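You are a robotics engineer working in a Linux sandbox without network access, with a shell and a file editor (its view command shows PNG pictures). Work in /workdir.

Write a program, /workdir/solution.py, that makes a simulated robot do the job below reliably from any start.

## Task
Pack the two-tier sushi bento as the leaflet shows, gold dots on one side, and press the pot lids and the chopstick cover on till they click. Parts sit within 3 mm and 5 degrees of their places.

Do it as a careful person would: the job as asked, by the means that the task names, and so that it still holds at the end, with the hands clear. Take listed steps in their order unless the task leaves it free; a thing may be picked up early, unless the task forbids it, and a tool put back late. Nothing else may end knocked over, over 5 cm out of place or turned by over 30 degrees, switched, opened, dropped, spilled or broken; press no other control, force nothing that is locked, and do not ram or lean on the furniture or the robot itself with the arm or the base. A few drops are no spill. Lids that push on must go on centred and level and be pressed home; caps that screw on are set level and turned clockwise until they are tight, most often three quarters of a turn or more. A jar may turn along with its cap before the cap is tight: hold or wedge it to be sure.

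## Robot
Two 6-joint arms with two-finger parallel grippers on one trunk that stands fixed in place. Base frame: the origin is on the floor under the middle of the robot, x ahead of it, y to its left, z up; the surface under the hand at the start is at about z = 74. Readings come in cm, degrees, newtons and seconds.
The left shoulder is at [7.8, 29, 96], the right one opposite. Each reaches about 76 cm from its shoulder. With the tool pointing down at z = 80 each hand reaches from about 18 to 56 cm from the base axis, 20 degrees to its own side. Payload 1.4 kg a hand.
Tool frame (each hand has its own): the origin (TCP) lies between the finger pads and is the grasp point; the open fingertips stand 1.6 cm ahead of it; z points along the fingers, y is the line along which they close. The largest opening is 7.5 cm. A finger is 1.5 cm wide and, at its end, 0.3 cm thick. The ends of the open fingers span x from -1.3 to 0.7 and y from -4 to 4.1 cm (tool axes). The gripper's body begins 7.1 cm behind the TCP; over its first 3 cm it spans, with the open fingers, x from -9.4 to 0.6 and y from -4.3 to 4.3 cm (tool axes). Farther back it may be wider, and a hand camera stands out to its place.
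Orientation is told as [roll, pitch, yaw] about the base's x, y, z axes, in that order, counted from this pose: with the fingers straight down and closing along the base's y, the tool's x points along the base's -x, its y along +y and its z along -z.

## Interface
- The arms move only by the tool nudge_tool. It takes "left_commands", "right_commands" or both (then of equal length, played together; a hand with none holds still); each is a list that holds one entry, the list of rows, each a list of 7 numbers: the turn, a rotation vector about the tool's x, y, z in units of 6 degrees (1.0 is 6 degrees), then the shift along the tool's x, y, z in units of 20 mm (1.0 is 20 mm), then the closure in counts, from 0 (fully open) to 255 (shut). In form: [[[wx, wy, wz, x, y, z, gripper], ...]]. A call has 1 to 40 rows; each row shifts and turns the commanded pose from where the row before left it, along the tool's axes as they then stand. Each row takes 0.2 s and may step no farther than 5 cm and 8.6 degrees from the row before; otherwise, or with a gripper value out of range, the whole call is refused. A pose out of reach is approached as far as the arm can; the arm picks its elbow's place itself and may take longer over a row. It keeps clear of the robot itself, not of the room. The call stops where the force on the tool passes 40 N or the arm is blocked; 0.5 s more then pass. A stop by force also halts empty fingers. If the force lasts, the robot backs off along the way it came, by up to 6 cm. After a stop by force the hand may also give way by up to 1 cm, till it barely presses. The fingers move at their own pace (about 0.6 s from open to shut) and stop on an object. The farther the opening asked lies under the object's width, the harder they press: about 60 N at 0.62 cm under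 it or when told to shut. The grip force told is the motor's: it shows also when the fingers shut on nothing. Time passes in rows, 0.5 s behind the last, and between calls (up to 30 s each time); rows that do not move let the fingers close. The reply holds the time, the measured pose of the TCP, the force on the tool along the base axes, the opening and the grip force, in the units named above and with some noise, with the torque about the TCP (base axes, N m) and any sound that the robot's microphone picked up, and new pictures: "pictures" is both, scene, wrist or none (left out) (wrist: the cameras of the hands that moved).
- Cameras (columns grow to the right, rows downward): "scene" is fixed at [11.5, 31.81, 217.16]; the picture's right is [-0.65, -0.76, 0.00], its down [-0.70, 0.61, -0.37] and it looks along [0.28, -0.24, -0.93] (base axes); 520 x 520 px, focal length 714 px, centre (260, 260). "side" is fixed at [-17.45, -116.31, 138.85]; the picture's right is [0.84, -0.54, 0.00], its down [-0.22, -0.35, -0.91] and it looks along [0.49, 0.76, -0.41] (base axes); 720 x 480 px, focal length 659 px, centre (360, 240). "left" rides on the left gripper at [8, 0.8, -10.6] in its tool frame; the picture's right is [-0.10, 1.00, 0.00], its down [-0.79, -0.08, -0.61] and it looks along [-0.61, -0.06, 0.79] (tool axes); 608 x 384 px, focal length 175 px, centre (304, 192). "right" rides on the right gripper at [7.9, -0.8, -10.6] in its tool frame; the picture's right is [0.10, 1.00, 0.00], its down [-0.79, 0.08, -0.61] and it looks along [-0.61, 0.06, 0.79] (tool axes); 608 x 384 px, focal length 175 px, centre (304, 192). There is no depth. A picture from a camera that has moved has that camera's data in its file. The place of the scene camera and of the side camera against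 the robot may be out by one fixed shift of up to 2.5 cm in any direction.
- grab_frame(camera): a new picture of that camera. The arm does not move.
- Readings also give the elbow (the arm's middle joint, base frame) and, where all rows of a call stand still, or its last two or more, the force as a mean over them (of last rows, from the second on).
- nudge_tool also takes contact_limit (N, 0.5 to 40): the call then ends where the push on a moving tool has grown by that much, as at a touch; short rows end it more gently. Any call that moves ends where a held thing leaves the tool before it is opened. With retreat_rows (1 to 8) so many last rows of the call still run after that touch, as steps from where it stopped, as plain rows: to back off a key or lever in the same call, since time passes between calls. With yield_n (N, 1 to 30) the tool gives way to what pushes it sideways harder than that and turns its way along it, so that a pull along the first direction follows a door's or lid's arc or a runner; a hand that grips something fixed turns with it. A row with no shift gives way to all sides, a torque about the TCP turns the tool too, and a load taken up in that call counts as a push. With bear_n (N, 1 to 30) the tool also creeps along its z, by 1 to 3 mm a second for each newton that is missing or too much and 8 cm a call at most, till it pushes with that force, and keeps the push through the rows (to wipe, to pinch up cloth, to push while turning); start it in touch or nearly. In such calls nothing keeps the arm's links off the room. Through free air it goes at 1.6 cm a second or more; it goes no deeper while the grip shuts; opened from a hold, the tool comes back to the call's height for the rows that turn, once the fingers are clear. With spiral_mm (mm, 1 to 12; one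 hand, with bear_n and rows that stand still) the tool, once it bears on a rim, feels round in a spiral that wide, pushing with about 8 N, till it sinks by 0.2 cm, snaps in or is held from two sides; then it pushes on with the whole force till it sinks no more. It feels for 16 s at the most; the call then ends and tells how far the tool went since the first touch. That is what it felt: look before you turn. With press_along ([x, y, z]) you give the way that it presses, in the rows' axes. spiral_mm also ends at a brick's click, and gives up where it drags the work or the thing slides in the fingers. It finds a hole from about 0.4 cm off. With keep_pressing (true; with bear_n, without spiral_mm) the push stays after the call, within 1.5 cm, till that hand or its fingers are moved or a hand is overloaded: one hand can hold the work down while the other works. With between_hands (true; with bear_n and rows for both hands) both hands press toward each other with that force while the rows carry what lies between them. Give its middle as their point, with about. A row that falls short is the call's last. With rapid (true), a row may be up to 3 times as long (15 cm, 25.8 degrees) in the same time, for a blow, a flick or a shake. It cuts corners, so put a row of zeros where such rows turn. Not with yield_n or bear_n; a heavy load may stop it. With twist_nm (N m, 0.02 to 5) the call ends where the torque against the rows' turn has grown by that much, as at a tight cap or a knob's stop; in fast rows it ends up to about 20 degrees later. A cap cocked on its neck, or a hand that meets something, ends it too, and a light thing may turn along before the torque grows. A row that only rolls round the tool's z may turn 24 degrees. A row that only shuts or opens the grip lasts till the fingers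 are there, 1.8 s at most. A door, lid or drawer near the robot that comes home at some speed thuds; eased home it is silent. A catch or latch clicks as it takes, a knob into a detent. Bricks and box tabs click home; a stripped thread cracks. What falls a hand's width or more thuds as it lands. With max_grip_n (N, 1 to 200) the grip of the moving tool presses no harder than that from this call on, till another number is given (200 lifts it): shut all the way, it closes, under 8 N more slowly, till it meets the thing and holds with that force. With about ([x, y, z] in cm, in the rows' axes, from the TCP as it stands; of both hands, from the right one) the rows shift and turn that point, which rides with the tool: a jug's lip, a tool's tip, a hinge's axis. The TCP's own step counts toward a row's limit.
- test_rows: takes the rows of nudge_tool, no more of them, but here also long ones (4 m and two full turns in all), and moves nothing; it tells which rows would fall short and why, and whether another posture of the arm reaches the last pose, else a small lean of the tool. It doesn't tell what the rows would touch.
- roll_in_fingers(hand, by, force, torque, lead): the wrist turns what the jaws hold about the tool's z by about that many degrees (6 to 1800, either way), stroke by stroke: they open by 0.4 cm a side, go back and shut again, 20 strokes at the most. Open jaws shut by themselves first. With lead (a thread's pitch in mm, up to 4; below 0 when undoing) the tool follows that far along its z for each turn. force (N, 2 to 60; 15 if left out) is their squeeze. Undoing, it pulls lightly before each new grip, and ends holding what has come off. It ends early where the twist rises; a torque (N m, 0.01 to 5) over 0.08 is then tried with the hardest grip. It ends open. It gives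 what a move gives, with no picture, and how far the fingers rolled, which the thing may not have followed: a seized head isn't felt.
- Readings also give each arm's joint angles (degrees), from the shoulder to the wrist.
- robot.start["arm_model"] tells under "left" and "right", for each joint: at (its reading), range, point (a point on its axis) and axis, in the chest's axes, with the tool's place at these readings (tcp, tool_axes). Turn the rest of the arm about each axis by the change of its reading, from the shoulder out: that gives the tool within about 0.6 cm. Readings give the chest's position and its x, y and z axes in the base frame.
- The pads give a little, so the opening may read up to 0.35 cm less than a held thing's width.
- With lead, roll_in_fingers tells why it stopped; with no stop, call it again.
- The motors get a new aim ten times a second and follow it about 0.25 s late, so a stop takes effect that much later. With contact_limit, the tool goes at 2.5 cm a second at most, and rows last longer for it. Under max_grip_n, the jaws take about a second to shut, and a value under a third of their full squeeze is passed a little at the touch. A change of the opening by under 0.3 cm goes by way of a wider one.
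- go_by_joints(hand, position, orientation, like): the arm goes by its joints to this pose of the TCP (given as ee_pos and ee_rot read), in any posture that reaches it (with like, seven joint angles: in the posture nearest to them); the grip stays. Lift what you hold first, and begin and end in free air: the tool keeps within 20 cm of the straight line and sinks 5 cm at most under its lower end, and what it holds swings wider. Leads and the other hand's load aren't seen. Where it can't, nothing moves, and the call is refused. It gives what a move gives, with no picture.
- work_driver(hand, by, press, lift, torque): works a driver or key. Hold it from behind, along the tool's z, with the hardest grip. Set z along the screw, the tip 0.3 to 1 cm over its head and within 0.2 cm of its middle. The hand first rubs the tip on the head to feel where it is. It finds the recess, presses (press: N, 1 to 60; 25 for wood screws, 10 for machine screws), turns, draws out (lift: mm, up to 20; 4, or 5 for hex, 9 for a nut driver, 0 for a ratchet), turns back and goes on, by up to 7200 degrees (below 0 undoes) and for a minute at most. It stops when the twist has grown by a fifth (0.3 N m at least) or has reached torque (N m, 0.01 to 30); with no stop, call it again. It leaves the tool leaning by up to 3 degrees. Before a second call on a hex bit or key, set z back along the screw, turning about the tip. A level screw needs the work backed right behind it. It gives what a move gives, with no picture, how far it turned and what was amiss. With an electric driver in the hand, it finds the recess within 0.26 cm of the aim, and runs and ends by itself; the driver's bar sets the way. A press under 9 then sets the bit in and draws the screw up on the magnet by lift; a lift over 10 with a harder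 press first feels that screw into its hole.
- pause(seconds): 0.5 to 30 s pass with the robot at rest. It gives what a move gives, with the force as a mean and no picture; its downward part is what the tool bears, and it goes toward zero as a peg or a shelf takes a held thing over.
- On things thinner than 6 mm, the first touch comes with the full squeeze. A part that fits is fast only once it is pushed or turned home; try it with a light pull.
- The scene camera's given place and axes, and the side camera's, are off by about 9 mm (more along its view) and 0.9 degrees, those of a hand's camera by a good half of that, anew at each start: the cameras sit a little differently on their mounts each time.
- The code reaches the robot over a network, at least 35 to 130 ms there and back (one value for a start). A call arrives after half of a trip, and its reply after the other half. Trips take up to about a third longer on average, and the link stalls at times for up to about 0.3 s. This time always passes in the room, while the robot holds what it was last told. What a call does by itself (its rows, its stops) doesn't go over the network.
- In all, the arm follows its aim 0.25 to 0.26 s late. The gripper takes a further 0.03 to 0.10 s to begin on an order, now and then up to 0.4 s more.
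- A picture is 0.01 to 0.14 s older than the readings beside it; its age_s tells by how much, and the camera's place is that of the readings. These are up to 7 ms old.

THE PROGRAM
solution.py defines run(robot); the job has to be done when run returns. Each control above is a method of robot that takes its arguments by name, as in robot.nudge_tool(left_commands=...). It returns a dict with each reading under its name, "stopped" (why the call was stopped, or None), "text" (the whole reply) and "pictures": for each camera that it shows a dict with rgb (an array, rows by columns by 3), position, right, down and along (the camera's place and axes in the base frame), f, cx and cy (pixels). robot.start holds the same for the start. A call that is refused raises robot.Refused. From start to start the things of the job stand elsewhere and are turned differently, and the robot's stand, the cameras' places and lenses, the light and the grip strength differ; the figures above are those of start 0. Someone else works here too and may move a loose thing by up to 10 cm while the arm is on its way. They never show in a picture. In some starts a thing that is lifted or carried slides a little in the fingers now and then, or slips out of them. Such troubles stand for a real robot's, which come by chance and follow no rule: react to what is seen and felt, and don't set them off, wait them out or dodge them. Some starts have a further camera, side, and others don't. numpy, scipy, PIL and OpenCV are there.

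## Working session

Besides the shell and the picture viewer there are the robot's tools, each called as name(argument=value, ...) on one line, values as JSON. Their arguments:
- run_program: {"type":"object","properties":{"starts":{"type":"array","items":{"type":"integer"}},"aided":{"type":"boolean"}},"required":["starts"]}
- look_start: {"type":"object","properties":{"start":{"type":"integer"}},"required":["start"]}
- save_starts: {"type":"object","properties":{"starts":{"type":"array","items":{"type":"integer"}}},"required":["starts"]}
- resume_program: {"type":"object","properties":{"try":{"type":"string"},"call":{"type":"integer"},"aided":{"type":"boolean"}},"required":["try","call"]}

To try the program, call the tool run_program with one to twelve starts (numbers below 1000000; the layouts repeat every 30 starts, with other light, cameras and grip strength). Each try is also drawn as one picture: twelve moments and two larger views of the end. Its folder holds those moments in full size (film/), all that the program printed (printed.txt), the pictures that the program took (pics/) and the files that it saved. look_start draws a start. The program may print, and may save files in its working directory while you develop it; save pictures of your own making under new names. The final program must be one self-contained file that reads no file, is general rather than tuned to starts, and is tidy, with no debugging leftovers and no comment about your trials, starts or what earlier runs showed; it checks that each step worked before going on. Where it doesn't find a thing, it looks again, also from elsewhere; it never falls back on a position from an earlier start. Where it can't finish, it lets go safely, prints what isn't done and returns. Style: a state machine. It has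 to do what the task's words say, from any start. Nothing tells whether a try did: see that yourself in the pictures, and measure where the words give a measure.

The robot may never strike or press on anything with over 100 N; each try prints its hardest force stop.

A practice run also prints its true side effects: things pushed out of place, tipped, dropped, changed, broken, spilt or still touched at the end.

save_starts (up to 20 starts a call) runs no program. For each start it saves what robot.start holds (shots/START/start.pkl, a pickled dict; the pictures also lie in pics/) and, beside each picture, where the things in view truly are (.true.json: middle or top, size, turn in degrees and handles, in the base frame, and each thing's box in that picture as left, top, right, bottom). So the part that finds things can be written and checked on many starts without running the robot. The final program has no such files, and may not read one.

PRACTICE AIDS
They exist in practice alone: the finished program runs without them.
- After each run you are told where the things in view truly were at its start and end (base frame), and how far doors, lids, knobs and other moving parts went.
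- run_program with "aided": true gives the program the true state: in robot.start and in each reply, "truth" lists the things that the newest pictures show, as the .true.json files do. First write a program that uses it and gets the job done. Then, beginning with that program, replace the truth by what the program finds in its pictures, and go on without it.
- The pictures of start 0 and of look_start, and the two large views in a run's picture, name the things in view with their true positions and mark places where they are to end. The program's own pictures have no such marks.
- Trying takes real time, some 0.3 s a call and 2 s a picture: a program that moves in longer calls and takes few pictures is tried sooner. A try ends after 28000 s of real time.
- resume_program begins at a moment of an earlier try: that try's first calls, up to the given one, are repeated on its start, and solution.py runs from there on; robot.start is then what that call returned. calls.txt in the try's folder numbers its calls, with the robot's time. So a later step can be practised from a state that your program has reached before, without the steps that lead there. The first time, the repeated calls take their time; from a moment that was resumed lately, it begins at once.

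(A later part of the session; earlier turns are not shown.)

```bash
cd /workdir; cat m/e_arm.py m/f_sight.py
```

```text
# ------------------------------------------------------------------------------------- the arms

# Joint angles at which an arm is out of the overhead camera's view, and out of the other arm's way.
ASIDE = np.array([-85, -20, 105, 85, 0, 0])
REST = {'right': ASIDE, 'left': np.array([0, -25, 65, 80, 0, 0])}


class Trouble(Exception):
    """Something did not go as planned."""


def camera_pose(picture):
    pose = shift(*picture['position'])
    pose[:3, :3] = Rotation.from_matrix(np.array([picture[axis] for axis in ('right', 'down', 'along')]).T).as_matrix()
    return pose


def miss(pose, goal):
    """How far a pose is from a goal: sideways, upward and in degrees."""
    offset = pose[:3, 3] - goal[:3, 3]
    return norm(offset[:2]), offset[2], norm(step_of(inverse(goal) @ pose)[3:]) / DEG


class Arm:
    """One arm with its hand and camera. Poses are true ones, as far as the model knows them; aim is
    the commanded pose, which the soft joints trail: by sag in free air, and by their friction."""

    def __init__(self, robot, model, side):
        self.robot, self.side = robot, side
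        self.foot = (6.0, 30.0 if side == 'left' else -30.0)
        self.tool = Tool(model, self.foot)
        self.take(robot.start)
        self.aim, self.opening = self.tool.reading, WIDEST
        mount = inverse(self.aim) @ camera_pose(robot.start['pictures'][side])
        self.camera = Node(model, self.tool, mount, spread(0.3, 0.6, 0.5, 0.5))
        self.gain, self.held, self.clicks = None, None, 0
        self.sag, self.friction = np.zeros(6), np.zeros(6)

    def take(self, reply):
        pose = shift(*reply[self.side + '_ee_pos'])
        pose[:3, :3] = Rotation.from_euler('xyz', reply[self.side + '_ee_rot'], degrees=True).as_matrix()
        self.tool.read(pose @ DOWN)
        self.reply, self.width = reply, reply[self.side + '_width']

    def pose(self):
        return self.tool.world()

    def bearing(self, point):
        return math.degrees(math.atan2(point[1] - self.foot[1], point[0] - self.foot[0]))

    def reach(self):
        """How far out the tool is, as a share of the usual. The farther, the more the arm gives and trails."""
        return max(math.dist(self.tool.reading[:2, 3], self.foot) / 48, 1)

    def trailing(self):
        return JOINT_FRICTION * [1, self.reach(), 1, 1, 1, 1]

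    def play(self, aims, hold=1, **options):
        """Commands these poses in turn, and holds the last for some rows. Tells why it stopped, if it did."""
        way, closure = [self.aim], float(np.clip(255 * (1 - self.opening / WIDEST), 0, 255))
        for aim in aims:
            step = step_of(inverse(way[-1]) @ aim)
            count = math.ceil(max(norm(step[:3]) / 4.5, norm(step[3:]) / (8 * DEG), 1))
            way += [way[-1] @ pose_of(step * (k + 1) / count) for k in range(count)]
        way += [way[-1]] * hold
        for change in np.diff(backward(self.foot, np.array(way)), axis=0):
            self.friction = np.clip(self.friction + change, -self.trailing(), self.trailing())
        steps = [step_of(inverse(a) @ b) for a, b in zip(way, way[1:])]
        rows = [[*map(float, step[3:] / (6 * DEG)), *map(float, step[:3] / 2), closure] for step in steps]
        for first in range(0, len(rows), 40):
            self.take(self.robot.nudge_tool(**{self.side + '_commands': [rows[first:first + 40]]}, **options))
            self.clicks += sum(str(self.reply.get('heard')).count(sound) for sound in ('snap', 'click'))
            stopped = self.reply['stopped'] or next((key for key in self.reply if 'out of reach' in key), None)
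            self.aim = self.tool.reading if stopped else way[min(first + 40, len(rows))]
            if stopped:
                return stopped
        return None

    def move(self, aims, hold=1, **options):
        stopped = self.play(aims, hold, **options)
        if stopped:
            raise Trouble(f'the {self.side} arm stopped: {stopped}')

    def is_free(self):
        """Notes that the hand touches nothing, so that its sag is known."""
        self.sag = backward(self.foot, self.aim) - self.tool.angles - self.friction

    def held_off(self):
        """How far the tool is held off the pose that it would take in free air: sideways and upward,
        as it would be by the same force at the usual reach."""
        free = forward(self.foot, backward(self.foot, self.aim) - self.sag - self.friction)[0]
        return np.array(miss(self.tool.reading, free)[:2]) / self.reach() ** 2

    def ease(self):
        """Takes the aim back, so that the arm no longer pushes."""
        step = step_of(inverse(self.aim) @ forward(self.foot, np.clip(self.tool.angles + self.sag, JOINT_LOW, JOINT_HIGH))[0])
        count = math.ceil(norm(step[:3]) + 1)
        self.move([self.aim @ pose_of(step * (k + 1) / count) for k in range(count)])
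        self.friction = np.zeros(6)

    def swing(self, waypoints):
        """Goes through free air by way of these joint angles."""
        aims = [self.aim]
        for q in waypoints:
            start = backward(self.foot, aims[-1])
            poses = [forward(self.foot, between)[0] for between in np.linspace(start, q, 7)]
            steps = np.array([step_of(inverse(a) @ b) for a, b in zip(poses, poses[1:])])
            count = math.ceil(6 * max(norm(steps[:, :3]).max() / 3, norm(steps[:, 3:]).max() / (7 * DEG)) + 1e-6)
            aims += [forward(self.foot, between)[0] for between in [*np.linspace(start, q, count + 1)[1:], q]]
        self.move(aims[1:], 2)
        log('  swing', self.side, len(aims), self.tool.angles, 'lead', self.aim[:3, 3] - self.tool.reading[:3, 3])  #D
        aside, above, _ = miss(self.tool.reading, self.aim)
        limit = (3 if self.held and self.held.kind.large else 2) * self.reach()
        if aside > limit or not -0.2 - limit < above < 2 or any('leant on' in key for key in self.reply):
            self.ease()
            if norm(miss(self.tool.reading, self.aim)[:2]) > 2:
                self.aim = self.tool.reading
            raise Trouble(f'the {self.side} hand is held back')
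        self.is_free()

    def line(self, pose, pace):
        """The aims that take the tool straight to a pose, with the aim as far ahead as it is now;
        joints that turn back first have their friction taken up."""
        end = self.tool.reading_for(pose) @ inverse(self.tool.reading) @ self.aim
        step = step_of(inverse(self.aim) @ end)
        if norm(step[3:]) > 25 * DEG:
            raise Trouble(f'the {self.side} hand would have to turn close to things')
        count = math.ceil(max(norm(step[:3]) / pace, norm(step[3:]) / (4 * DEG)) + 1e-6)
        angles = backward(self.foot, np.array([self.aim @ pose_of(step * (k + 1) / count) for k in range(count)]))
        change = angles[-1] - backward(self.foot, self.aim)
        angles += (np.abs(change) > 0.25) * (self.trailing() * np.sign(change) - self.friction)
        return [forward(self.foot, q)[0] for q in np.clip(angles, JOINT_LOW, JOINT_HIGH)]

    def slide(self, pose, pace=1.0):
        self.move(self.line(pose, pace))

    def settle(self, pose, sideways=0.05, upward=0.1):
        """Corrects the aim till the tool is at the pose, as near as friction allows. Tells whether its way was free."""
        for _ in range(7):
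            aside, above, turned = miss(self.pose(), pose)
            log('    settle', step_of(inverse(pose) @ self.pose()) * [1, 1, 1, 57, 57, 57], self.aim[:3, 3] - self.tool.reading[:3, 3])  #D
            if aside < sideways and abs(above) < upward and turned < 8 * sideways:
                break
            self.slide(pose)
            if norm(self.held_off()) > 1.2:
                log('    settle held back', self.aim[:3, 3] - self.tool.reading[:3, 3])  #D
                self.ease()
                return False
        return True

    def rise(self, height):
        """Goes straight up by this much."""
        start = self.pose()
        for goal in (0.8, height, height):
            if miss(self.pose(), start)[1] < goal - 0.4:
                self.slide(shift(z=goal) @ start, 0.5)
                log('    rise', (self.pose() - start)[:3, 3])  #D

    def descend(self, pose, height, stride=0.6):
        """Goes down over a pose till it is that high above it, or meets something. Tells whether it got there."""
        above, forces = miss(self.pose(), pose)[1], [self.reply[self.side + '_force'][2]]
        for _ in range(10 + 2 * abs(int((above - height) / stride))):
            if above < height + 0.15:
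                return True
            goal = max(above - stride, height)
            self.slide(shift(z=goal) @ pose, 0.4)
            before, above, (aside, held) = above, miss(self.pose(), pose)[1], self.held_off()
            forces.append(self.reply[self.side + '_force'][2])
            log('    descend %.2f aside %.2f held %.2f %.2f' % (above, miss(self.pose(), pose)[0], aside, held), self.reply[self.side + '_force'])  #D
            if max(aside, held) > 1.4 or (before - above < stride / 2 and held > 0.7 and forces[-1] > np.median(forces[:-1]) + 2.5):
                break
            if above < goal + 0.05 and math.hypot(aside, held) < 0.4:
                self.is_free()
        self.ease()
        return False

    def loaded(self, pose, point, force):
        """The aim at which the tool, reading this pose, pushes with a force at one of its points."""
        angles = backward(self.foot, pose)
        torques = forward(self.foot, angles)[1].T @ np.r_[force, np.cross(place(pose, point[None])[0], force)]
        return forward(self.foot, angles + self.sag + torques / JOINT_STIFFNESS)[0]

    def push(self, point, force, travel):
        """Pushes straight down at a point of the tool, harder and harder, till something clicks, the force
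        is reached or the tool has gone that far; then eases off."""
        clicks, start = self.clicks, self.pose()
        for load in np.arange(4, force + 1, 3):
            aim = self.loaded(self.tool.reading, point, -load * UP)
            self.move([self.aim @ pose_of(step_of(inverse(self.aim) @ aim) / 2), aim])
            log('    push', load, (self.pose() - start)[:3, 3], self.reply[self.side + '_force'], self.reply[self.side + '_moment'], self.clicks)  #D
            if self.clicks > clicks or miss(self.pose(), start)[1] < -travel or miss(self.pose(), start)[0] > 0.8:
                break
        self.ease()

    def stroke(self, pose, force):
        """Draws the fingertips to a pose, as they press on something."""
        start, end = self.tool.reading, self.tool.reading_for(pose)
        step, way = step_of(inverse(start) @ end), (end - start)[:3, 3]
        self.move([self.loaded(start @ pose_of(step * share), FINGERTIP * UP, force * (0.25 * way / norm(way) * (share > 0) - UP))
                   for share in np.linspace(0, 1, 2 + int(norm(way) / 0.4))])

    def open(self, opening):
        self.opening = min(opening, WIDEST)
        self.move([], 3)

    def shut(self, squeeze):
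        self.opening = 0.0
        self.move([], 6, max_grip_n=squeeze)

    def picture(self):
        self.move([], 1, pictures='wrist')
        return self.reply['pictures'][self.side]

    def view(self, picture):
        view = View(picture, self.gain, self.camera.world())
        hide_gripper(view, inverse(self.camera.pose), self.width)
        return view


# ------------------------------------------------------------------------- keeping track by sight

def rest_spread(kind):
    """How well the pose of a part is known that was found lying about; food may lie on a mat or on its edge."""
    if kind in FOOD:
        return spread(0.5, 0.3, 4 if kind is ROLL else 8, 8)
    if kind in (DIVIDER, CHOPSTICK):
        return spread(0.5, 0.1, 1.5, 4) * [1, 1, 1, 3 if kind is DIVIDER else 1, 1, 1]
    return spread(0.5, 0.03, 0.2, 4)


def rest_height(kind):
    return TABLE + {DIVIDER: 0.4, CHOPSTICK: 1.2}.get(kind, 0.3 if kind in FOOD else 0.0)


def measure(model, view, camera, part, members=None):
    """Fits the outlines of a part, or of some that move with it, and tells how surprising the result is."""
    relative, _, prior = model.relation(part, camera)
    doubt = math.sqrt(np.trace(prior[:3, :3]) / 2)
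    blur = doubt * view.focal / norm(relative[:3, 3])
    starts, view.pose, pose = [np.zeros(6)], camera.world(), part.world()
    if blur > 4 and lean_of(pose) < 25:
        turned = min(3 * math.sqrt(prior[5, 5]) / DEG, part.kind.period / 2)
        yaws = yaw_of(pose) + np.linspace(-turned, turned, 1 + 2 * int(turned * part.kind.radius / 40))
        rivals = [other for other in model.parts if other.kind is part.kind and other is not part]
        reach = min([3 * doubt] + [norm(other.world()[:2, 3] - pose[:2, 3]) / 2 for other in rivals])
        hit = search([view], part.kind, pose[2, 3], pose[:2, 3] - reach, pose[:2, 3] + reach,
                     yaws if len(yaws) > 1 else [yaw_of(pose)])[0]
        if hit.score > 0.25:
            found = upright(hit.x, hit.y, pose[2, 3], hit.yaw) @ turn('z', -yaw_of(pose)) @ shift(*-pose[:3, 3]) @ pose
            starts.append(step_of(inverse(pose) @ found))
    if doubt > 1 and isinstance(part.parent, Tool):
        starts += [step_of(inverse(pose) @ shift(z=-slip) @ pose) for slip in (0.7, 1.4)]
    fits = [model.fit(view, camera, part, members or [part], start, (9, 6, 4, 3, 2) if blur > 2 else (5, 3, 2))
            for start in starts]
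    fit = max(fits, key=lambda fit: fit.share * math.sqrt(fit.seen))
    surprise = fit.step @ np.linalg.solve(prior, fit.step)
    log('    match', part, fit.seen, '%.2f' % fit.share, 'chi %.0f' % surprise, 'blur %.1f' % blur, fit.step * [1, 1, 1, 57, 57, 57])  #D
    return fit, surprise


def match(model, view, camera, part, least=0.5, most=25, members=None):
    """Corrects the model by a part's outlines in a view, if at least this share of them is found, with at
    most this surprise. Tells whether that is so, or gives None if too little of them is in sight."""
    fit, surprise = measure(model, view, camera, part, members)
    if fit.seen < 15:
        return None
    if fit.share < least or surprise > most:
        return False
    model.absorb(part, camera, fit)
    read_mark(model, view, camera, part)
    return True


def follow(model, view, camera, part, sizes=(0.4, 1.5, 4.0), least=0.6):
    """Finds a part again that has been pushed, with all that rides on it, or has slid in the fingers."""
    held, members = isinstance(part.parent, Tool), part.family()
    top = max(members, key=lambda each: (each.kind.large, each.world()[2, 3])) if part.kind.large else part
    for size in sizes:
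        covariance = model.covariance.copy()
        lean = (0, 2) if part.kind.large and not held else (4 if part.kind is ROLL else 15, 15)
        lean = min(10 * size, lean[part.parent is not None])
        model.loosen(part, spread(size, size if held else 0.3 if lean else 0, lean, 25 * size / part.kind.radius))
        if match(model, view, camera, top, least + 0.03 * size, members=members):
            return True
        model.covariance = covariance
    return False


def track(model, view, camera, part):
    """Like match, but allows that the part, or the stack that it belongs to, has moved."""
    result = match(model, view, camera, part)
    if result is False and part.base() is not part and follow(model, view, camera, part.base()):
        result = match(model, view, camera, part)
    return follow(model, view, camera, part) if result is False else result


def track_held(model, view, camera, part):
    """Like track, for a part in the camera's own hand: the same sight again tells nothing new."""
    covariance = model.covariance.copy()
    model.loosen(part, spread(0.03, 0.1, 1.0, 0.6))
    fit, surprise = measure(model, view, camera, part)
    relative = inverse(camera.world()) @ part.world()
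    before, after = (place(pose, part.kind.body.corners) for pose in (relative, relative @ pose_of(fit.step)))
    moved = np.median(norm(view.pixels(after) - view.pixels(before)))
    found = fit.seen >= 15 and fit.share > 0.5 and surprise < 25
    if found and moved > 0.5:
        model.absorb(part, camera, fit)
    else:
        model.covariance = covariance
    if found:
        read_mark(model, view, camera, part)
        return True
    return None if fit.seen < 15 else follow(model, view, camera, part, (0.4, 1.5))


def notice(model, view, camera, part):
    """Uses a part that happens to be in sight, but only where its outlines are plain."""
    fit, surprise = measure(model, view, camera, part)
    if fit.seen >= 15 and fit.share > 0.75:
        if surprise < 10:
            model.absorb(part, camera, fit)
            read_mark(model, view, camera, part)
        else:
            follow(model, view, camera, part, (0.4,), 0.75)


def read_mark(model, view, camera, part):
    """Gathers evidence on which way round a part lies, and turns it in the model if need be."""
    view.pose = camera.world()
    if part.kind.mark:
        part.facing += mark_shown(model, view, part, 0) - mark_shown(model, view, part, 180)
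    elif part.kind is CHOPSTICK:
        part.facing += read_ends(model, view, camera, part)
    if part.facing < 0:
        part.spin(180)
        part.facing *= -1


def mark_shown(model, view, part, angle):
    """From 1 if the mark shows where the part, so turned, would have it, to -1 if it does not; 0 if that is not in sight."""
    mark, pose = part.kind.mark, part.world() @ turn('z', angle)
    points = place(pose, mark.points)
    sight, pixels = view.pose[:3, 3] - points.mean(0), view.project(points)[None]
    sharp = sight @ pose[:3, :3] @ mark.facing / norm(sight) ** 2 * view.focal > 3
    if sharp and sample(view.clear, pixels).min() > 0.99 and model.visible(part, view.pose[:3, 3], points).all():
        return np.clip(sample(view.shows(mark.colours), pixels).mean() * 3 - 1, -1, 1)
    return 0.0


def read_ends(model, view, camera, part):
    """Finds the ends of a chopstick from its width along its line. Tells how sure it is that the tip
    is where the model has it: from 1 to -1."""
    along, across, shifts = np.arange(-130, 131) / 10, np.arange(-17, 18) / 20, np.arange(-35, 36) / 10
    points = place(part.world(), np.stack(np.broadcast_arrays(along[:, None], across, 0.45), -1))
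    pixels = view.project(points)
    seen = (sample(view.clear, pixels).min(1) > 0.99) & model.visible(part, view.pose[:3, 3], points[:, 17] + 0.15 * UP)
    seen &= norm(pixels[:, -1] - pixels[:, 0]) > 10
    light = np.exp(cv2.blur(sample(view.yellowness(), pixels), (1, 3)))
    ground = np.where(across < 0, light[:, :5].mean(1, keepdims=True), light[:, -5:].mean(1, keepdims=True))
    peak = light[:, 14:21].max(1, keepdims=True)
    ridge = (peak > 1.12 * ground).all(1)
    seen &= ridge | (peak < 1.12 * ground).all(1)
    body = ridge & seen & (np.abs(along) < 6)
    if body.sum() < 20:
        return 0.0
    width = ridge * np.clip((light - ground) / np.maximum(peak - ground, 1), 0, 1)[:, 5:-5].sum(1)
    shapes = np.interp(np.array([1, -1])[:, None, None] * (along - shifts[:, None]), (-8.5, 5.6, 8.5), (1, 1, 0.5), 0, 0)
    costs = np.minimum(np.abs(width / np.median(width[body]) - shapes), 0.5) @ seen / 10
    sense, best = np.unravel_index(costs.argmin(), costs.shape)
    log('    ends', sense, shifts[best], '%.2f %.2f %.2f/%.2f' % (*costs.min(1), costs[:, np.abs(shifts - shifts[best]) > 0.55].min(), seen.sum() / 110))  #D
    if costs[:, np.abs(shifts - shifts[best]) > 0.55].min() < costs.min() + 0.15 or costs.min() > seen.sum() / 110:
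        return 0.0
    if abs(shifts[best]) > 0.25:
        model.loosen(part, np.r_[2 * abs(shifts[best]), np.zeros(5)])
        model.absorb(part, camera, Fit(np.r_[shifts[best], np.zeros(5)], np.diag([25.0, 0, 0, 0, 0, 0]), 0, 0))
    return np.clip((costs[1].min() - costs[0].min()) * 3, -1, 1)
```

```bash
cd /workdir; cat m/g_space.py
```

```text
# -------------------------------------------------------------------------------- the work space

SHELF_BOX = box((-20, 16), (-45, 45), (TABLE, 88))
SHELF = Body([SHELF_BOX])
WHOLE_TABLE = np.array([16.0, -95.0]), np.array([90.0, 50.0])
NEIGHBOURS = np.array([step for step in product((-1, 0, 1), repeat=2) if any(step)])
SWEEP = [(26, -65), (44, -66), (60, -55), (28, -35), (48, -25), (28, -5), (46, 0), (64, 5), (28, 20), (48, 22)]


class Workspace:
    """The table with its parts, the arms and the cameras: looks, finds things and finds ways."""

    def __init__(self, robot):
        self.robot, self.model = robot, Model()
        self.arms = self.right, self.left = Arm(robot, self.model, 'right'), Arm(robot, self.model, 'left')
        picture = robot.start['pictures']['scene']
        self.overhead = Node(self.model, None, camera_pose(picture), spread(1.8, 2.0, 1.0, 1.0))
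        self.overhead_gain = colour_gain([picture])
        self.scene, self.extent, self.racks, self.recent = None, None, [], []
        self.mistakes, self.bad_spots, self.bad_poses = [], [], []

    # Room to move

    def gaps(self, body, pose, reach, ignore=(), hollows=True):
        """The gaps, up to reach, between a body at this pose and the things about it, with or
        without their hollows, and its height over the table."""
        corners = place(pose, body.corners)
        low, high = corners.min(0) - reach, corners.max(0) + reach
        gaps = [SHELF.gap(body, pose, reach)]
        for part in self.model.parts:
            at, margin = part.world(), 1.5 if part.kind is LEAFLET else 0.0
            near = (np.maximum(low - at[:3, 3], at[:3, 3] - high) < part.kind.radius + part.kind.height).all()
            if near and part not in ignore and not isinstance(part.parent, Tool):
                other = part.kind.body if hollows else part.kind.hull
                gaps.append(other.gap(body, inverse(at) @ pose, reach + margin) - margin)
        return np.array(gaps), low[2] + reach - TABLE

    def room(self, arm, pose, reach):
        """How much room, up to reach, the hand and what it holds have with the tool at this pose.
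        The height over the table counts half, as unknown things may lie there."""
        bodies = [(hand_body(round(max(arm.width, arm.opening), 1)), pose)]
        if arm.held:
            bodies.append((arm.held.kind.hull, pose @ arm.held.pose))
        gaps = [self.gaps(body, at, reach, hollows=False) for body, at in bodies]
        return min(min(between.min(), (above - 0.6) / 2) for between, above in gaps)

    def hover(self, arm, pose, least=3.0):
        """The lowest pose above this one that has room all round."""
        for height in np.arange(least, 14, 0.5):
            if self.room(arm, shift(z=height) @ pose, 1.4) >= 1.3:
                break
        return shift(z=height) @ pose

    def lift(self, arm):
        """Takes the hand straight up till it has room."""
        if self.room(arm, arm.pose(), 1.2) < 1.1:
            arm.slide(self.hover(arm, arm.pose(), 0.5), 0.7)

    def route(self, arm, end):
        """Joint angles by way of which the arm gets through free air to these. The farther it is
        from the start and from the end, the more room it keeps."""
        start = arm.tool.angles
        ends = [arm.tool.pose_at(q) for q in (start, end)]
        rooms = [self.room(arm, pose, 3.0) - 0.3 for pose in ends]

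        def free(q, growth):
            pose = arm.tool.pose_at(q)
            needs = [room + growth * (miss(pose, near)[0] + miss(pose, near)[2] / 8) for room, near in zip(rooms, ends)]
            return self.room(arm, pose, 2.6) >= min(2.5, *needs)

        for growth, pull, rise in product((0.3, 0.0), (0, 15, 30), (0, 2, 4, 7, 10, 14, 18)):
            height = min(pose[2, 3] for pose in ends) + rise
            above = [within_range(arm.tool.angles_for(shift(z=max(height - pose[2, 3], 0)) @ pose)) for pose in ends]
            middle = within_range((above[0] + above[1]) / 2 + pull * np.array([0, -1, 1.2, -0.2, 0, 0]))
            way = [start, above[0], middle, above[1], end]
            between = (q for a, b in zip(way, way[1:]) for q in np.linspace(a, b, 2 + int(np.abs(b - a).max() / 2))[1:])
            if all(free(q, growth) for q in between):
                log('  route', growth, pull, rise)  #D
                return way[1:]
        raise Trouble(f'no free way for the {arm.side} arm')

    def other(self, arm):
        return self.left if arm is self.right else self.right

    def go(self, arm, angles):
        self.lift(arm)
        arm.swing(self.route(arm, within_range(angles)))

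    def travel(self, arm, pose):
        self.park(self.other(arm))
        self.go(arm, arm.tool.angles_for(pose))

    def park(self, arm, angles=None):
        angles = REST[arm.side] if angles is None else angles
        if np.abs(arm.tool.angles - angles).max() > 5:
            self.go(arm, angles)

    # Looking

    def look(self, arm, *wanted):
        return self.observe(arm, arm.picture(), [part for part in wanted if part])

    def observe(self, arm, picture, wanted):
        """Corrects the model by the parts near a hand's camera, the wanted ones first. Tells for
        each of those what track tells."""
        view, model = arm.view(picture), self.model
        for part in {*wanted, *(each.base() for each in wanted)} - {arm.held}:
            model.loosen(part, spread(0.03, 0, 0, 0.2))
        results = [(track_held if part is arm.held else track)(model, view, arm.camera, part) for part in wanted]
        for part in model.parts:
            middle = place(inverse(arm.camera.world()), part.world()[None, :3, 3])[0]
            near = middle[2] > 0 and norm(middle) < 18 + 1.5 * part.kind.radius
            if near and part.kind.outlines and part not in wanted and part is not arm.held:
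                notice(model, view, arm.camera, part)
        view.pose = arm.camera.world()
        self.recent = self.recent[-5:] + [view]
        snap(self, view, arm.camera, wanted, results)  #D
        return results

    def viewpoint(self, arm, point, distance, spin=0.0, side=0.0, heading=None):
        """A pose from which the hand's camera sees a point from about this far; with a heading, from straight above."""
        bearing, best = (arm.bearing(point), 0) if heading is None else (heading, -15)
        choices = [(farther, tilt) for farther in (0, 3, 6, 10, 15, 22, 30) for tilt in (0, 12, 24, 36, 48, -8, -15, -30)]
        for farther, tilt in sorted(choices, key=lambda choice: choice[0] + ((choice[1] - best) / 15) ** 2):
            sight = (distance + farther) * np.array([0.26, 0, -0.97]) + [-8, 0, 10.6]
            pose = upright(*point, bearing) @ turn('y', -tilt) @ turn('x', side) @ turn('z', spin) @ DOWN @ shift(*sight)
            hidden = SHELF_BOX.hides((pose @ arm.camera.pose)[:3, 3], point[None], 2.0)[0] and point[0] > 18
            if np.isfinite(strain(arm.tool.angles_for(pose))) and not hidden and self.room(arm, pose, 3.0) >= 2.4:
                return pose
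        return None

    def nearest_arm(self, point):
        return min(self.arms, key=lambda arm: norm(point[:2] - arm.foot))

    def look_from_above(self):
        for arm in self.arms:
            self.park(arm, ASIDE)
        picture = self.robot.grab_frame(camera='scene')['pictures']['scene']
        self.scene = View(picture, self.overhead_gain, self.overhead.world())

    def glimpse(self, part):
        """Where a large dark part shows in a new picture from above."""
        self.look_from_above()
        hit = search([self.scene], LID, TABLE, part.world()[:2, 3] - 5, part.world()[:2, 3] + 5)[0]
        return upright(hit.x, hit.y, TABLE, hit.yaw)

    def calibrate(self, arm, part, kinds):
        """Learns an arm's errors, and its camera's mount and colours, from views of a large part;
        they also tell which of these kinds it is."""
        shots, before = [], self.glimpse(part)
        for distance, spin, side in ((27, 0, 0), (25, 30, 8), (22, 70, 0), (20, 15, -10), (23, -30, 8), (21, -70, 0),
                                     (19, -15, -8), (25, 0, 15)):
            pose = self.viewpoint(arm, part.world()[:3, 3] + 2 * UP, distance, spin, side)
            if pose is not None:
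                self.travel(arm, pose)
                shots.append((arm.picture(), arm.reply))
        if len(shots) < 4:
            raise Trouble(f'the {arm.side} camera cannot get near the {part}')
        aside, _, turned = miss(nearest_turn(180, self.glimpse(part), before), before)
        if aside > 0.7 or turned > 5:
            raise Trouble(f'the {part} has been moved')
        self.learn(arm, part, kinds, shots)

    def learn(self, arm, part, kinds, shots):
        self.model.loosen(part, spread(3, 0, 0, 5))
        pictures, latest = [picture for picture, _ in shots], arm.reply
        arm.gain = colour_gain(pictures)
        if not fit_fingers(self.model, pictures, arm.gain, arm.camera, arm.width):
            raise Trouble(f'the {arm.side} camera does not see its fingers')
        results = {kind: [] for kind in kinds}
        for picture, reply in shots:
            arm.take(reply)
            for part.kind in kinds:
                results[part.kind].append(measure(self.model, arm.view(picture), arm.camera, part))
        scores = {kind: np.mean([fit.share / (1 + surprise / 25) for fit, surprise in results[kind]]) for kind in kinds}
        part.kind = max(kinds, key=scores.get)
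        log('scores', arm.side, [(kind.name, round(score, 2)) for kind, score in scores.items()])  #D
        if scores[part.kind] < 0.4:
            raise Trouble(f'the {arm.side} camera does not make out the {part}')
        steps = np.array([fit.step for fit, _ in results[part.kind]]) / spread(1, 1, 3, 3)
        for k in np.argsort(norm(steps - np.median(steps, 0))):
            arm.take(shots[k][1])
            view = arm.view(pictures[k])
            track(self.model, view, arm.camera, part)
            view.pose = arm.camera.world()
            self.recent = self.recent[-7:] + [view]
            snap(self, view, arm.camera, [part], [])  #D
        arm.take(latest)
        log('errors', arm.side, arm.tool.errors)  #D

    # Finding things

    def candidates(self, kind, views, count=1):
        """The best places for a part of this kind in what the known parts leave free of the views."""
        self.scene.pose = self.overhead.world()
        yaws = np.arange(-125, -54, 2.5) if kind is LEAFLET else np.arange(0, 180, 3) if kind.radius > 6 else None
        low, high = WHOLE_TABLE[0] + 0.7 * kind.radius, WHOLE_TABLE[1] - (0, 1.5 * kind.radius)
        return search([view.without(self.model.parts) for view in views], kind, rest_height(kind), low, high, yaws, count)

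    def add(self, kind, hit):
        log('found', kind.name, np.array(hit))  #D
        return Part(self.model, kind, upright(hit.x, hit.y, rest_height(kind), hit.yaw),
                    rest_spread(kind) + spread(2.5 if kind.large else 0.2, 0, 0, 0))

    def register(self, part):
        """Corrects the overhead camera and a large part by each other."""
        track(self.model, self.scene, self.overhead, part)

    def lose(self, part):
        self.model.parts.remove(part)

    def find(self, kind, count, views):
        """Adds up to so many parts of a kind to the model."""
        return [self.add(kind, hit) for hit in self.candidates(kind, views, count) if hit.score > 0.15]

    def confirm(self, part):
        """Makes sure of a part by a close look, or else takes it out of the model."""
        try:
            found = self.identify(part)
        except Trouble:
            found = False
        if not found:
            self.mistakes.append(part.kind)
            self.lose(part)
        return found

    def spot(self, part, reach):
        """Whether a small part shows from above within reach of its place; it is then taken to lie where it shows."""
        x, y, z = part.world()[:3, 3]
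        floor = z if z > TABLE + 2 else rest_height(part.kind)
        hit = search([self.scene], part.kind, floor, (x - reach, y - reach), (x + reach, y + reach))[0]
        if hit.score > 0.1:
            part.put(None, upright(hit.x, hit.y, floor, hit.yaw), rest_spread(part.kind))
        return hit.score > 0.1

    def refresh(self, kinds):
        """Brings the model up to date from above; kinds lists the parts that should lie about."""
        self.look_from_above()
        for part in [part for part in self.model.parts if part.parent is None and part.kind.outlines]:
            if part.kind.large:
                self.register(part)
            elif part.kind is not CHOPSTICK and not self.spot(part, 1.2):
                self.lose(part)
        self.complete(kinds)

    def complete(self, kinds):
        """Adds the parts of these kinds that the model lacks and that show from above, unless that view has misled twice."""
        for kind in sorted(dict.fromkeys(kinds), key=lambda kind: kind is CHOPSTICK):
            lacking = kinds.count(kind) - sum(part.kind is kind for part in self.model.parts)
            if lacking > 0 and self.mistakes.count(kind) < 2:
                self.find(kind, lacking, [self.scene])

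    def sweep(self):
        """Gives views of the whole table: one from above, then some through the hands' cameras."""
        self.look_from_above()
        yield self.scene
        for point in np.c_[SWEEP, np.full(len(SWEEP), TABLE)]:
            arm = self.nearest_arm(point)
            pose = self.viewpoint(arm, point, 26)
            if pose is not None:
                self.travel(arm, pose)
                self.look(arm)
                yield self.recent[-1]

    def seek(self, kind):
        """Searches the table for one more part of a kind, and makes sure of it by a close look."""
        hits, wrong = [hit for view in self.sweep() for hit in self.candidates(kind, [view], 2)], []
        for hit in sorted(hits, reverse=True):
            if hit.score > 0.15 and len(wrong) < 6 and all(math.dist(hit[1:3], spot) > 2 for spot in wrong):
                part = self.add(kind, hit)
                if self.confirm(part):
                    return part
                wrong.append(hit[1:3])
        return None

    def oversee(self, part, host):
        """Looks into a tier from over its middle, so that its whole rim shows, and tells whether a part is seen in it."""
        point = (host.world() @ shift(z=host.kind.height))[:3, 3]
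        arm = self.nearest_arm(point)
        self.lift(arm)
        arm.opening = WIDEST
        pose = self.viewpoint(arm, point, 17, heading=wrap(yaw_of(host.world()) + 90, 180))
        if pose is None:
            return self.identify(part, host)
        self.travel(arm, pose)
        return self.look(arm, host, part)[1] or self.identify(part, host)

    def identify(self, part, host=None):
        """Takes a close look at a part, and from other sides if it is not made out or to tell which way round it lies."""
        misses = 0
        for side, spin in ((0, 0), (1, 0), (-1, 0), (1, 40), (-1, -40), (1, -40), (-1, 40)):
            point = place(part.world(), np.array([[0, side * part.kind.radius, part.kind.height / 2]]))[0]
            arm = self.nearest_arm(point)
            self.lift(arm)
            if not arm.held:
                arm.opening = WIDEST
            pose = self.viewpoint(arm, point, 15 + part.kind.height, spin)
            if pose is None:
                continue
            self.travel(arm, pose)
            seen = self.look(arm, host, part)[-1]
            misses += seen is False
            if misses > (2 if part.kind is DIVIDER else 1):
                return False
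            if seen and (part.facing > 0.9 or not (part.kind.mark or part.kind is CHOPSTICK)):
                return True
        return False

    def plans(self):
        """The corners of each part on a map of the table, which has two cells to the cm."""
        return {part: ((place(part.world(), part.kind.body.corners)[:, :2] - WHOLE_TABLE[0]) * 2).astype(np.int32)
                for part in self.model.parts}

    def chart(self):
        """Notes how far the table is known to go, and where the racks stand, which are of its colour."""
        plans = self.plans()
        self.extent = cv2.convexHull(np.vstack(list(plans.values())))
        racked = ([plan for part, plan in plans.items() if part.kind is kind] for kind in (DIVIDER, CHOPSTICK))
        self.racks = [cv2.convexHull(np.vstack(group)) for group in racked if group]

    def bare_table(self, part):
        """A map of where the table is bare but for this part."""
        xs, ys = (np.arange(a, b, 0.5, np.float32) for a, b in zip(*WHOLE_TABLE))
        bare = ground_map([self.scene], BARE, [TABLE], xs, ys)[0]
        bare = (cv2.medianBlur(bare, 3) > 0.5).astype(np.uint8)
        for rack in self.racks:
            cv2.fillConvexPoly(bare, rack, 0)
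            cv2.polylines(bare, [rack], True, 0, 6)
        for other, plan in self.plans().items():
            cv2.fillConvexPoly(bare, cv2.convexHull(plan), int(other is part))
        return bare

    def free_spots(self, part, seat):
        """Poses on bare table in which a part can be set down on its way to a seat, if possible
        with bare table behind them for a low hand, and away from the spots that have given trouble."""
        self.look_from_above()
        bare = self.bare_table(part)
        inside = cv2.fillConvexPoly(np.zeros_like(bare), self.extent, 1)
        room, clear = (cv2.distanceTransform(area, cv2.DIST_L2, 5) / 2 for area in (bare * inside, bare))
        grid = WHOLE_TABLE[0] + np.stack(np.indices(bare.shape)[::-1], -1) / 2
        feet = [self.nearest_arm(pose[:3, 3]).foot for pose in (part.world(), seat)]
        cost = np.maximum(*(np.abs(norm(grid - foot) - 42) for foot in feet)) + 4 * np.maximum(part.kind.radius + 3 - room, 0)
        back = (feet[0] - grid) / norm(feet[0] - grid)[..., None]
        for behind in (12, 16):
            cost += 3 * np.maximum(4 - sample(clear, (grid + behind * back - WHOLE_TABLE[0]) * 2), 0)
        cost += 5 * np.maximum(norm(grid - feet[0]) - 62, 0)
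        for spot in self.bad_spots:
            cost[norm(grid - spot) < 4] = np.inf
        cost[room < part.kind.radius + 0.8] = np.inf
        spots = []
        for _ in range(5):
            spot = grid.reshape(-1, 2)[cost.argmin()]
            if np.isfinite(cost.min()):
                spots += [upright(*spot, TABLE, yaw) for yaw in np.arange(0, part.kind.period or 1, 30)]
            cost[norm(grid - spot) < 5] = np.inf
        return spots

    # Holding

    def take_hold(self, arm, part, grasp):
        """Fixes a part to a hand whose fingers have shut on it and so have centred it."""
        part.spin(yaw_of(inverse(part.world()) @ nearest_turn(part.kind.period, part.world(), arm.pose() @ inverse(grasp.pose))))
        self.model.hand_over(part, arm.tool)
        part.pose = pose_of(step_of(part.pose @ grasp.pose) * [1, 0, 1, 0, 1, 0]) @ inverse(grasp.pose)
        self.model.loosen(part, spread(0.06, 0.06, 1.5, 1.5))
        arm.held = part

    def let_go(self, arm, host):
        """Opens the fingers as far as there is room, and takes them straight up."""
        part = arm.held
        arm.ease()
        if host:
            self.model.hand_over(part, host)
            self.model.loosen(part, spread(0.15, 0.1, 1.5, 2))
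            arm.held = None
        else:
            self.drop(arm, rest_height(part.kind), rest_spread(part.kind))
        for opening in np.minimum(arm.width + np.array([2.0, 1.6, 1.2, 0.8]), WIDEST):
            if self.gaps(hand_body(round(opening, 1)), arm.pose(), 0.5, (part,))[0].min() > 0.35:
                break
        arm.open(opening)
        arm.rise(2.0)
        self.lift(arm)

    def drop(self, arm, floor, sigma):
        """Takes a part that has left the fingers to lie somewhere under them, at about this height."""
        part, arm.held = arm.held, None
        pose = part.world()
        part.put(None, upright(*pose[:2, 3], floor, yaw_of(pose)), sigma)

    # Planning

    def poke(self, arm, point):
        """The steepest pose in easy reach that has the fingertips at this point."""
        pitches = np.array([8, 15, 22, 30, 38, 46])
        tools = upright(*point, arm.bearing(point)) @ turn('y', -pitches) @ DOWN @ shift(z=-FINGERTIP)
        return tools[np.argmin(strain(arm.tool.angles_for(shift(z=2) @ tools)) + (pitches / 20) ** 2)]

    def distrust(self, arm, tools):
        """An extra cost for those poses of a tool that are like ones that have given trouble."""
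        return sum(3.0 * (norm(tools[:, :3, 3] - pose[:3, 3]) < 2.5) * (np.abs(tools - pose)[:, :3, :3].max((1, 2)) < 0.3)
                   for side, pose in self.bad_poses if side == arm.side)

    def effort(self, arm, part, pose, grasp, spare, limit=np.inf):
        """The least cost, and the tool's pose for it, of holding a part so at this pose, in any
        turn that leaves the part as it is. spare is how much wider than the part the fingers open."""
        tools = pose @ part.kind.turns @ grasp.pose
        costs = (strain(arm.tool.angles_for(tools)) + strain(arm.tool.angles_for(shift(z=5.0) @ tools))) / 2
        costs += self.distrust(arm, tools)
        ignore = () if np.allclose(pose, part.world()) and not grasp.rough else (part,)
        best = limit, None
        for k in np.argsort(costs):
            if costs[k] >= best[0]:
                break
            tool = shift(z=spare / 2 * abs(tools[k, 2, 1])) @ tools[k]
            gaps, above = self.gaps(hand_body(round(min(grasp.width + spare, WIDEST), 1)), tool, 0.6, ignore)
            cost = costs[k] + 4 * np.square(1 - gaps / 0.6).sum()
            if gaps.min() > 0.08 and above > (-0.2 if grasp.rough else 0.08) and cost < best[0]:
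                best = cost, tools[k]
        return best if best[1] is not None else (np.inf, None)

    def best_grasp(self, arm, part, start, end, final, limit=np.inf):
        """The cost and the grasp with which an arm best takes a part from one pose, or from where it lies, to
        another. For the final move the hand should be steep, as its camera then sees best where the part goes."""
        best = limit, None
        for grasp in part.kind.grasps:
            cost = grasp.cost
            if final:
                cost += np.inf if grasp.rough else (max(lean_of(grasp.pose @ DOWN) - 15, 0) / 10) ** 2
            for at, held, spare in ((grasp.basis(part) if start is None else start, grasp.reaching(), 1.6), (end, grasp, 0.8)):
                if cost < best[0]:
                    cost += self.effort(arm, part, at, held, spare, best[0] - cost)[0]
            if cost < best[0]:
                best = cost, grasp
        return best if best[1] else (np.inf, None)

    def fingertips_fit(self, arm, part, tool):
        gaps, above = self.gaps(hand_body(0), tool, 0.7, (part,))
        return np.isfinite(strain(arm.tool.angles_for(tool))) and min(gaps.min(), above) > 0.5

    def drag_pose(self, arm, part, point, spare):
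        """The tool's pose with its shut fingers at this point on top of a part, and with room to draw back so far."""
        angles = np.array(list(product(range(-60, 61, 15), range(20, 77, 4), range(-90, 91, 30))))
        heading, pitch, spin = angles.T
        tools = (upright(*point, arm.bearing(point)) @ turn('z', heading) @ turn('y', -pitch) @ turn('z', spin)
                 @ DOWN @ shift(z=-FINGERTIP))
        joints = arm.tool.angles_for(shift(z=1.5) @ tools)
        costs = strain(joints) + (np.maximum(70 - joints[:, 2], 0) / 20) ** 2 + pitch / 40 + self.distrust(arm, tools)
        back = shift(*turn('z', arm.bearing(point))[:3, 0] * -spare)
        for k in np.argsort(costs)[:np.isfinite(costs).sum()]:
            if self.fingertips_fit(arm, part, tools[k]) and self.fingertips_fit(arm, part, back @ tools[k]):
                return tools[k]
        return None

    def drag_way(self, arm, part, tool, steps, final, limit):
        """The cost of the best way, made of these steps, on which the tool can drag a part to where it is
        easy to grasp, or at least a little nearer, and the tool's poses on it."""
        start, bare = part.world(), self.bare_table(part).astype(np.float32)
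        tips = (tool @ shift(z=FINGERTIP))[:3, 3]
        queue, seen, best = [(0.0, (0, 0, 0), 0, [])], set(), (limit, None)
        while queue and queue[0][0] < best[0]:
            cost, way, _, tools = heappop(queue)
            if way in seen:
                continue
            seen.add(way)
            pose = shift(*way) @ start
            at = upright(*tips + way, arm.bearing(tips + way) - arm.bearing(tips)) @ shift(*-tips) @ tool
            if tools:
                if self.gaps(part.kind.hull, pose, 0.6, (part,))[0].min() < 0.5 or not self.fingertips_fit(arm, part, at):
                    continue
                gain = math.dist(start[:2, 3], arm.foot) - math.dist(pose[:2, 3], arm.foot)
                total = cost + min(self.best_grasp(arm, part, pose, pose, final, best[0] - cost)[0], 50 - 4 * min(gain, 3))
                best = (total, tools + [at]) if total < best[0] else best
            for step in steps:
                edges = place(shift(*step) @ pose, part.kind.body.points)[:, :2]
                cluttered = 2 - 2 * sample(bare, (edges[None] - WHOLE_TABLE[0]) * 2).mean()
                rate = cluttered + (0.25 if part.kind.large else 0.5)
                heappush(queue, (cost + norm(step) * rate, tuple(way + step), len(seen), tools + [at]))
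        return best

    def drag_plan(self, arm, part):
        """The tool's poses for dragging a part that is hard to grasp where it lies. A small part would tip
        over unless it is drawn straight away from the side on which the fingertips lie."""
        pose, best = part.world(), (50.0, None)
        final = part.kind.large or self.best_grasp(arm, part, None, pose, False)[1] is not None
        headings = [yaw_of(pose)] if part.kind.large else arm.bearing(pose[:3, 3]) + np.array([0, -25, 25, -50, 50])
        for spare, spot, heading in product((4, 0) if part.kind.large else (1,), part.kind.spots, headings):
            frame = upright(*pose[:3, 3], heading)
            steps = (2 * NEIGHBOURS if part.kind.large else np.array([[-1, 0]])) @ (frame[:3, :2].T * 64).round() / 64
            tool = self.drag_pose(arm, part, (frame @ shift(*spot))[:3, 3] + 0.3 * UP, spare)
            if tool is not None:
                cost, tools = self.drag_way(arm, part, tool, steps, final, best[0])
                best = (cost - 2, tools) if tools else best
        if best[1] is None:
            raise Trouble(f'the {part} is out of reach')
        return best[1]
```

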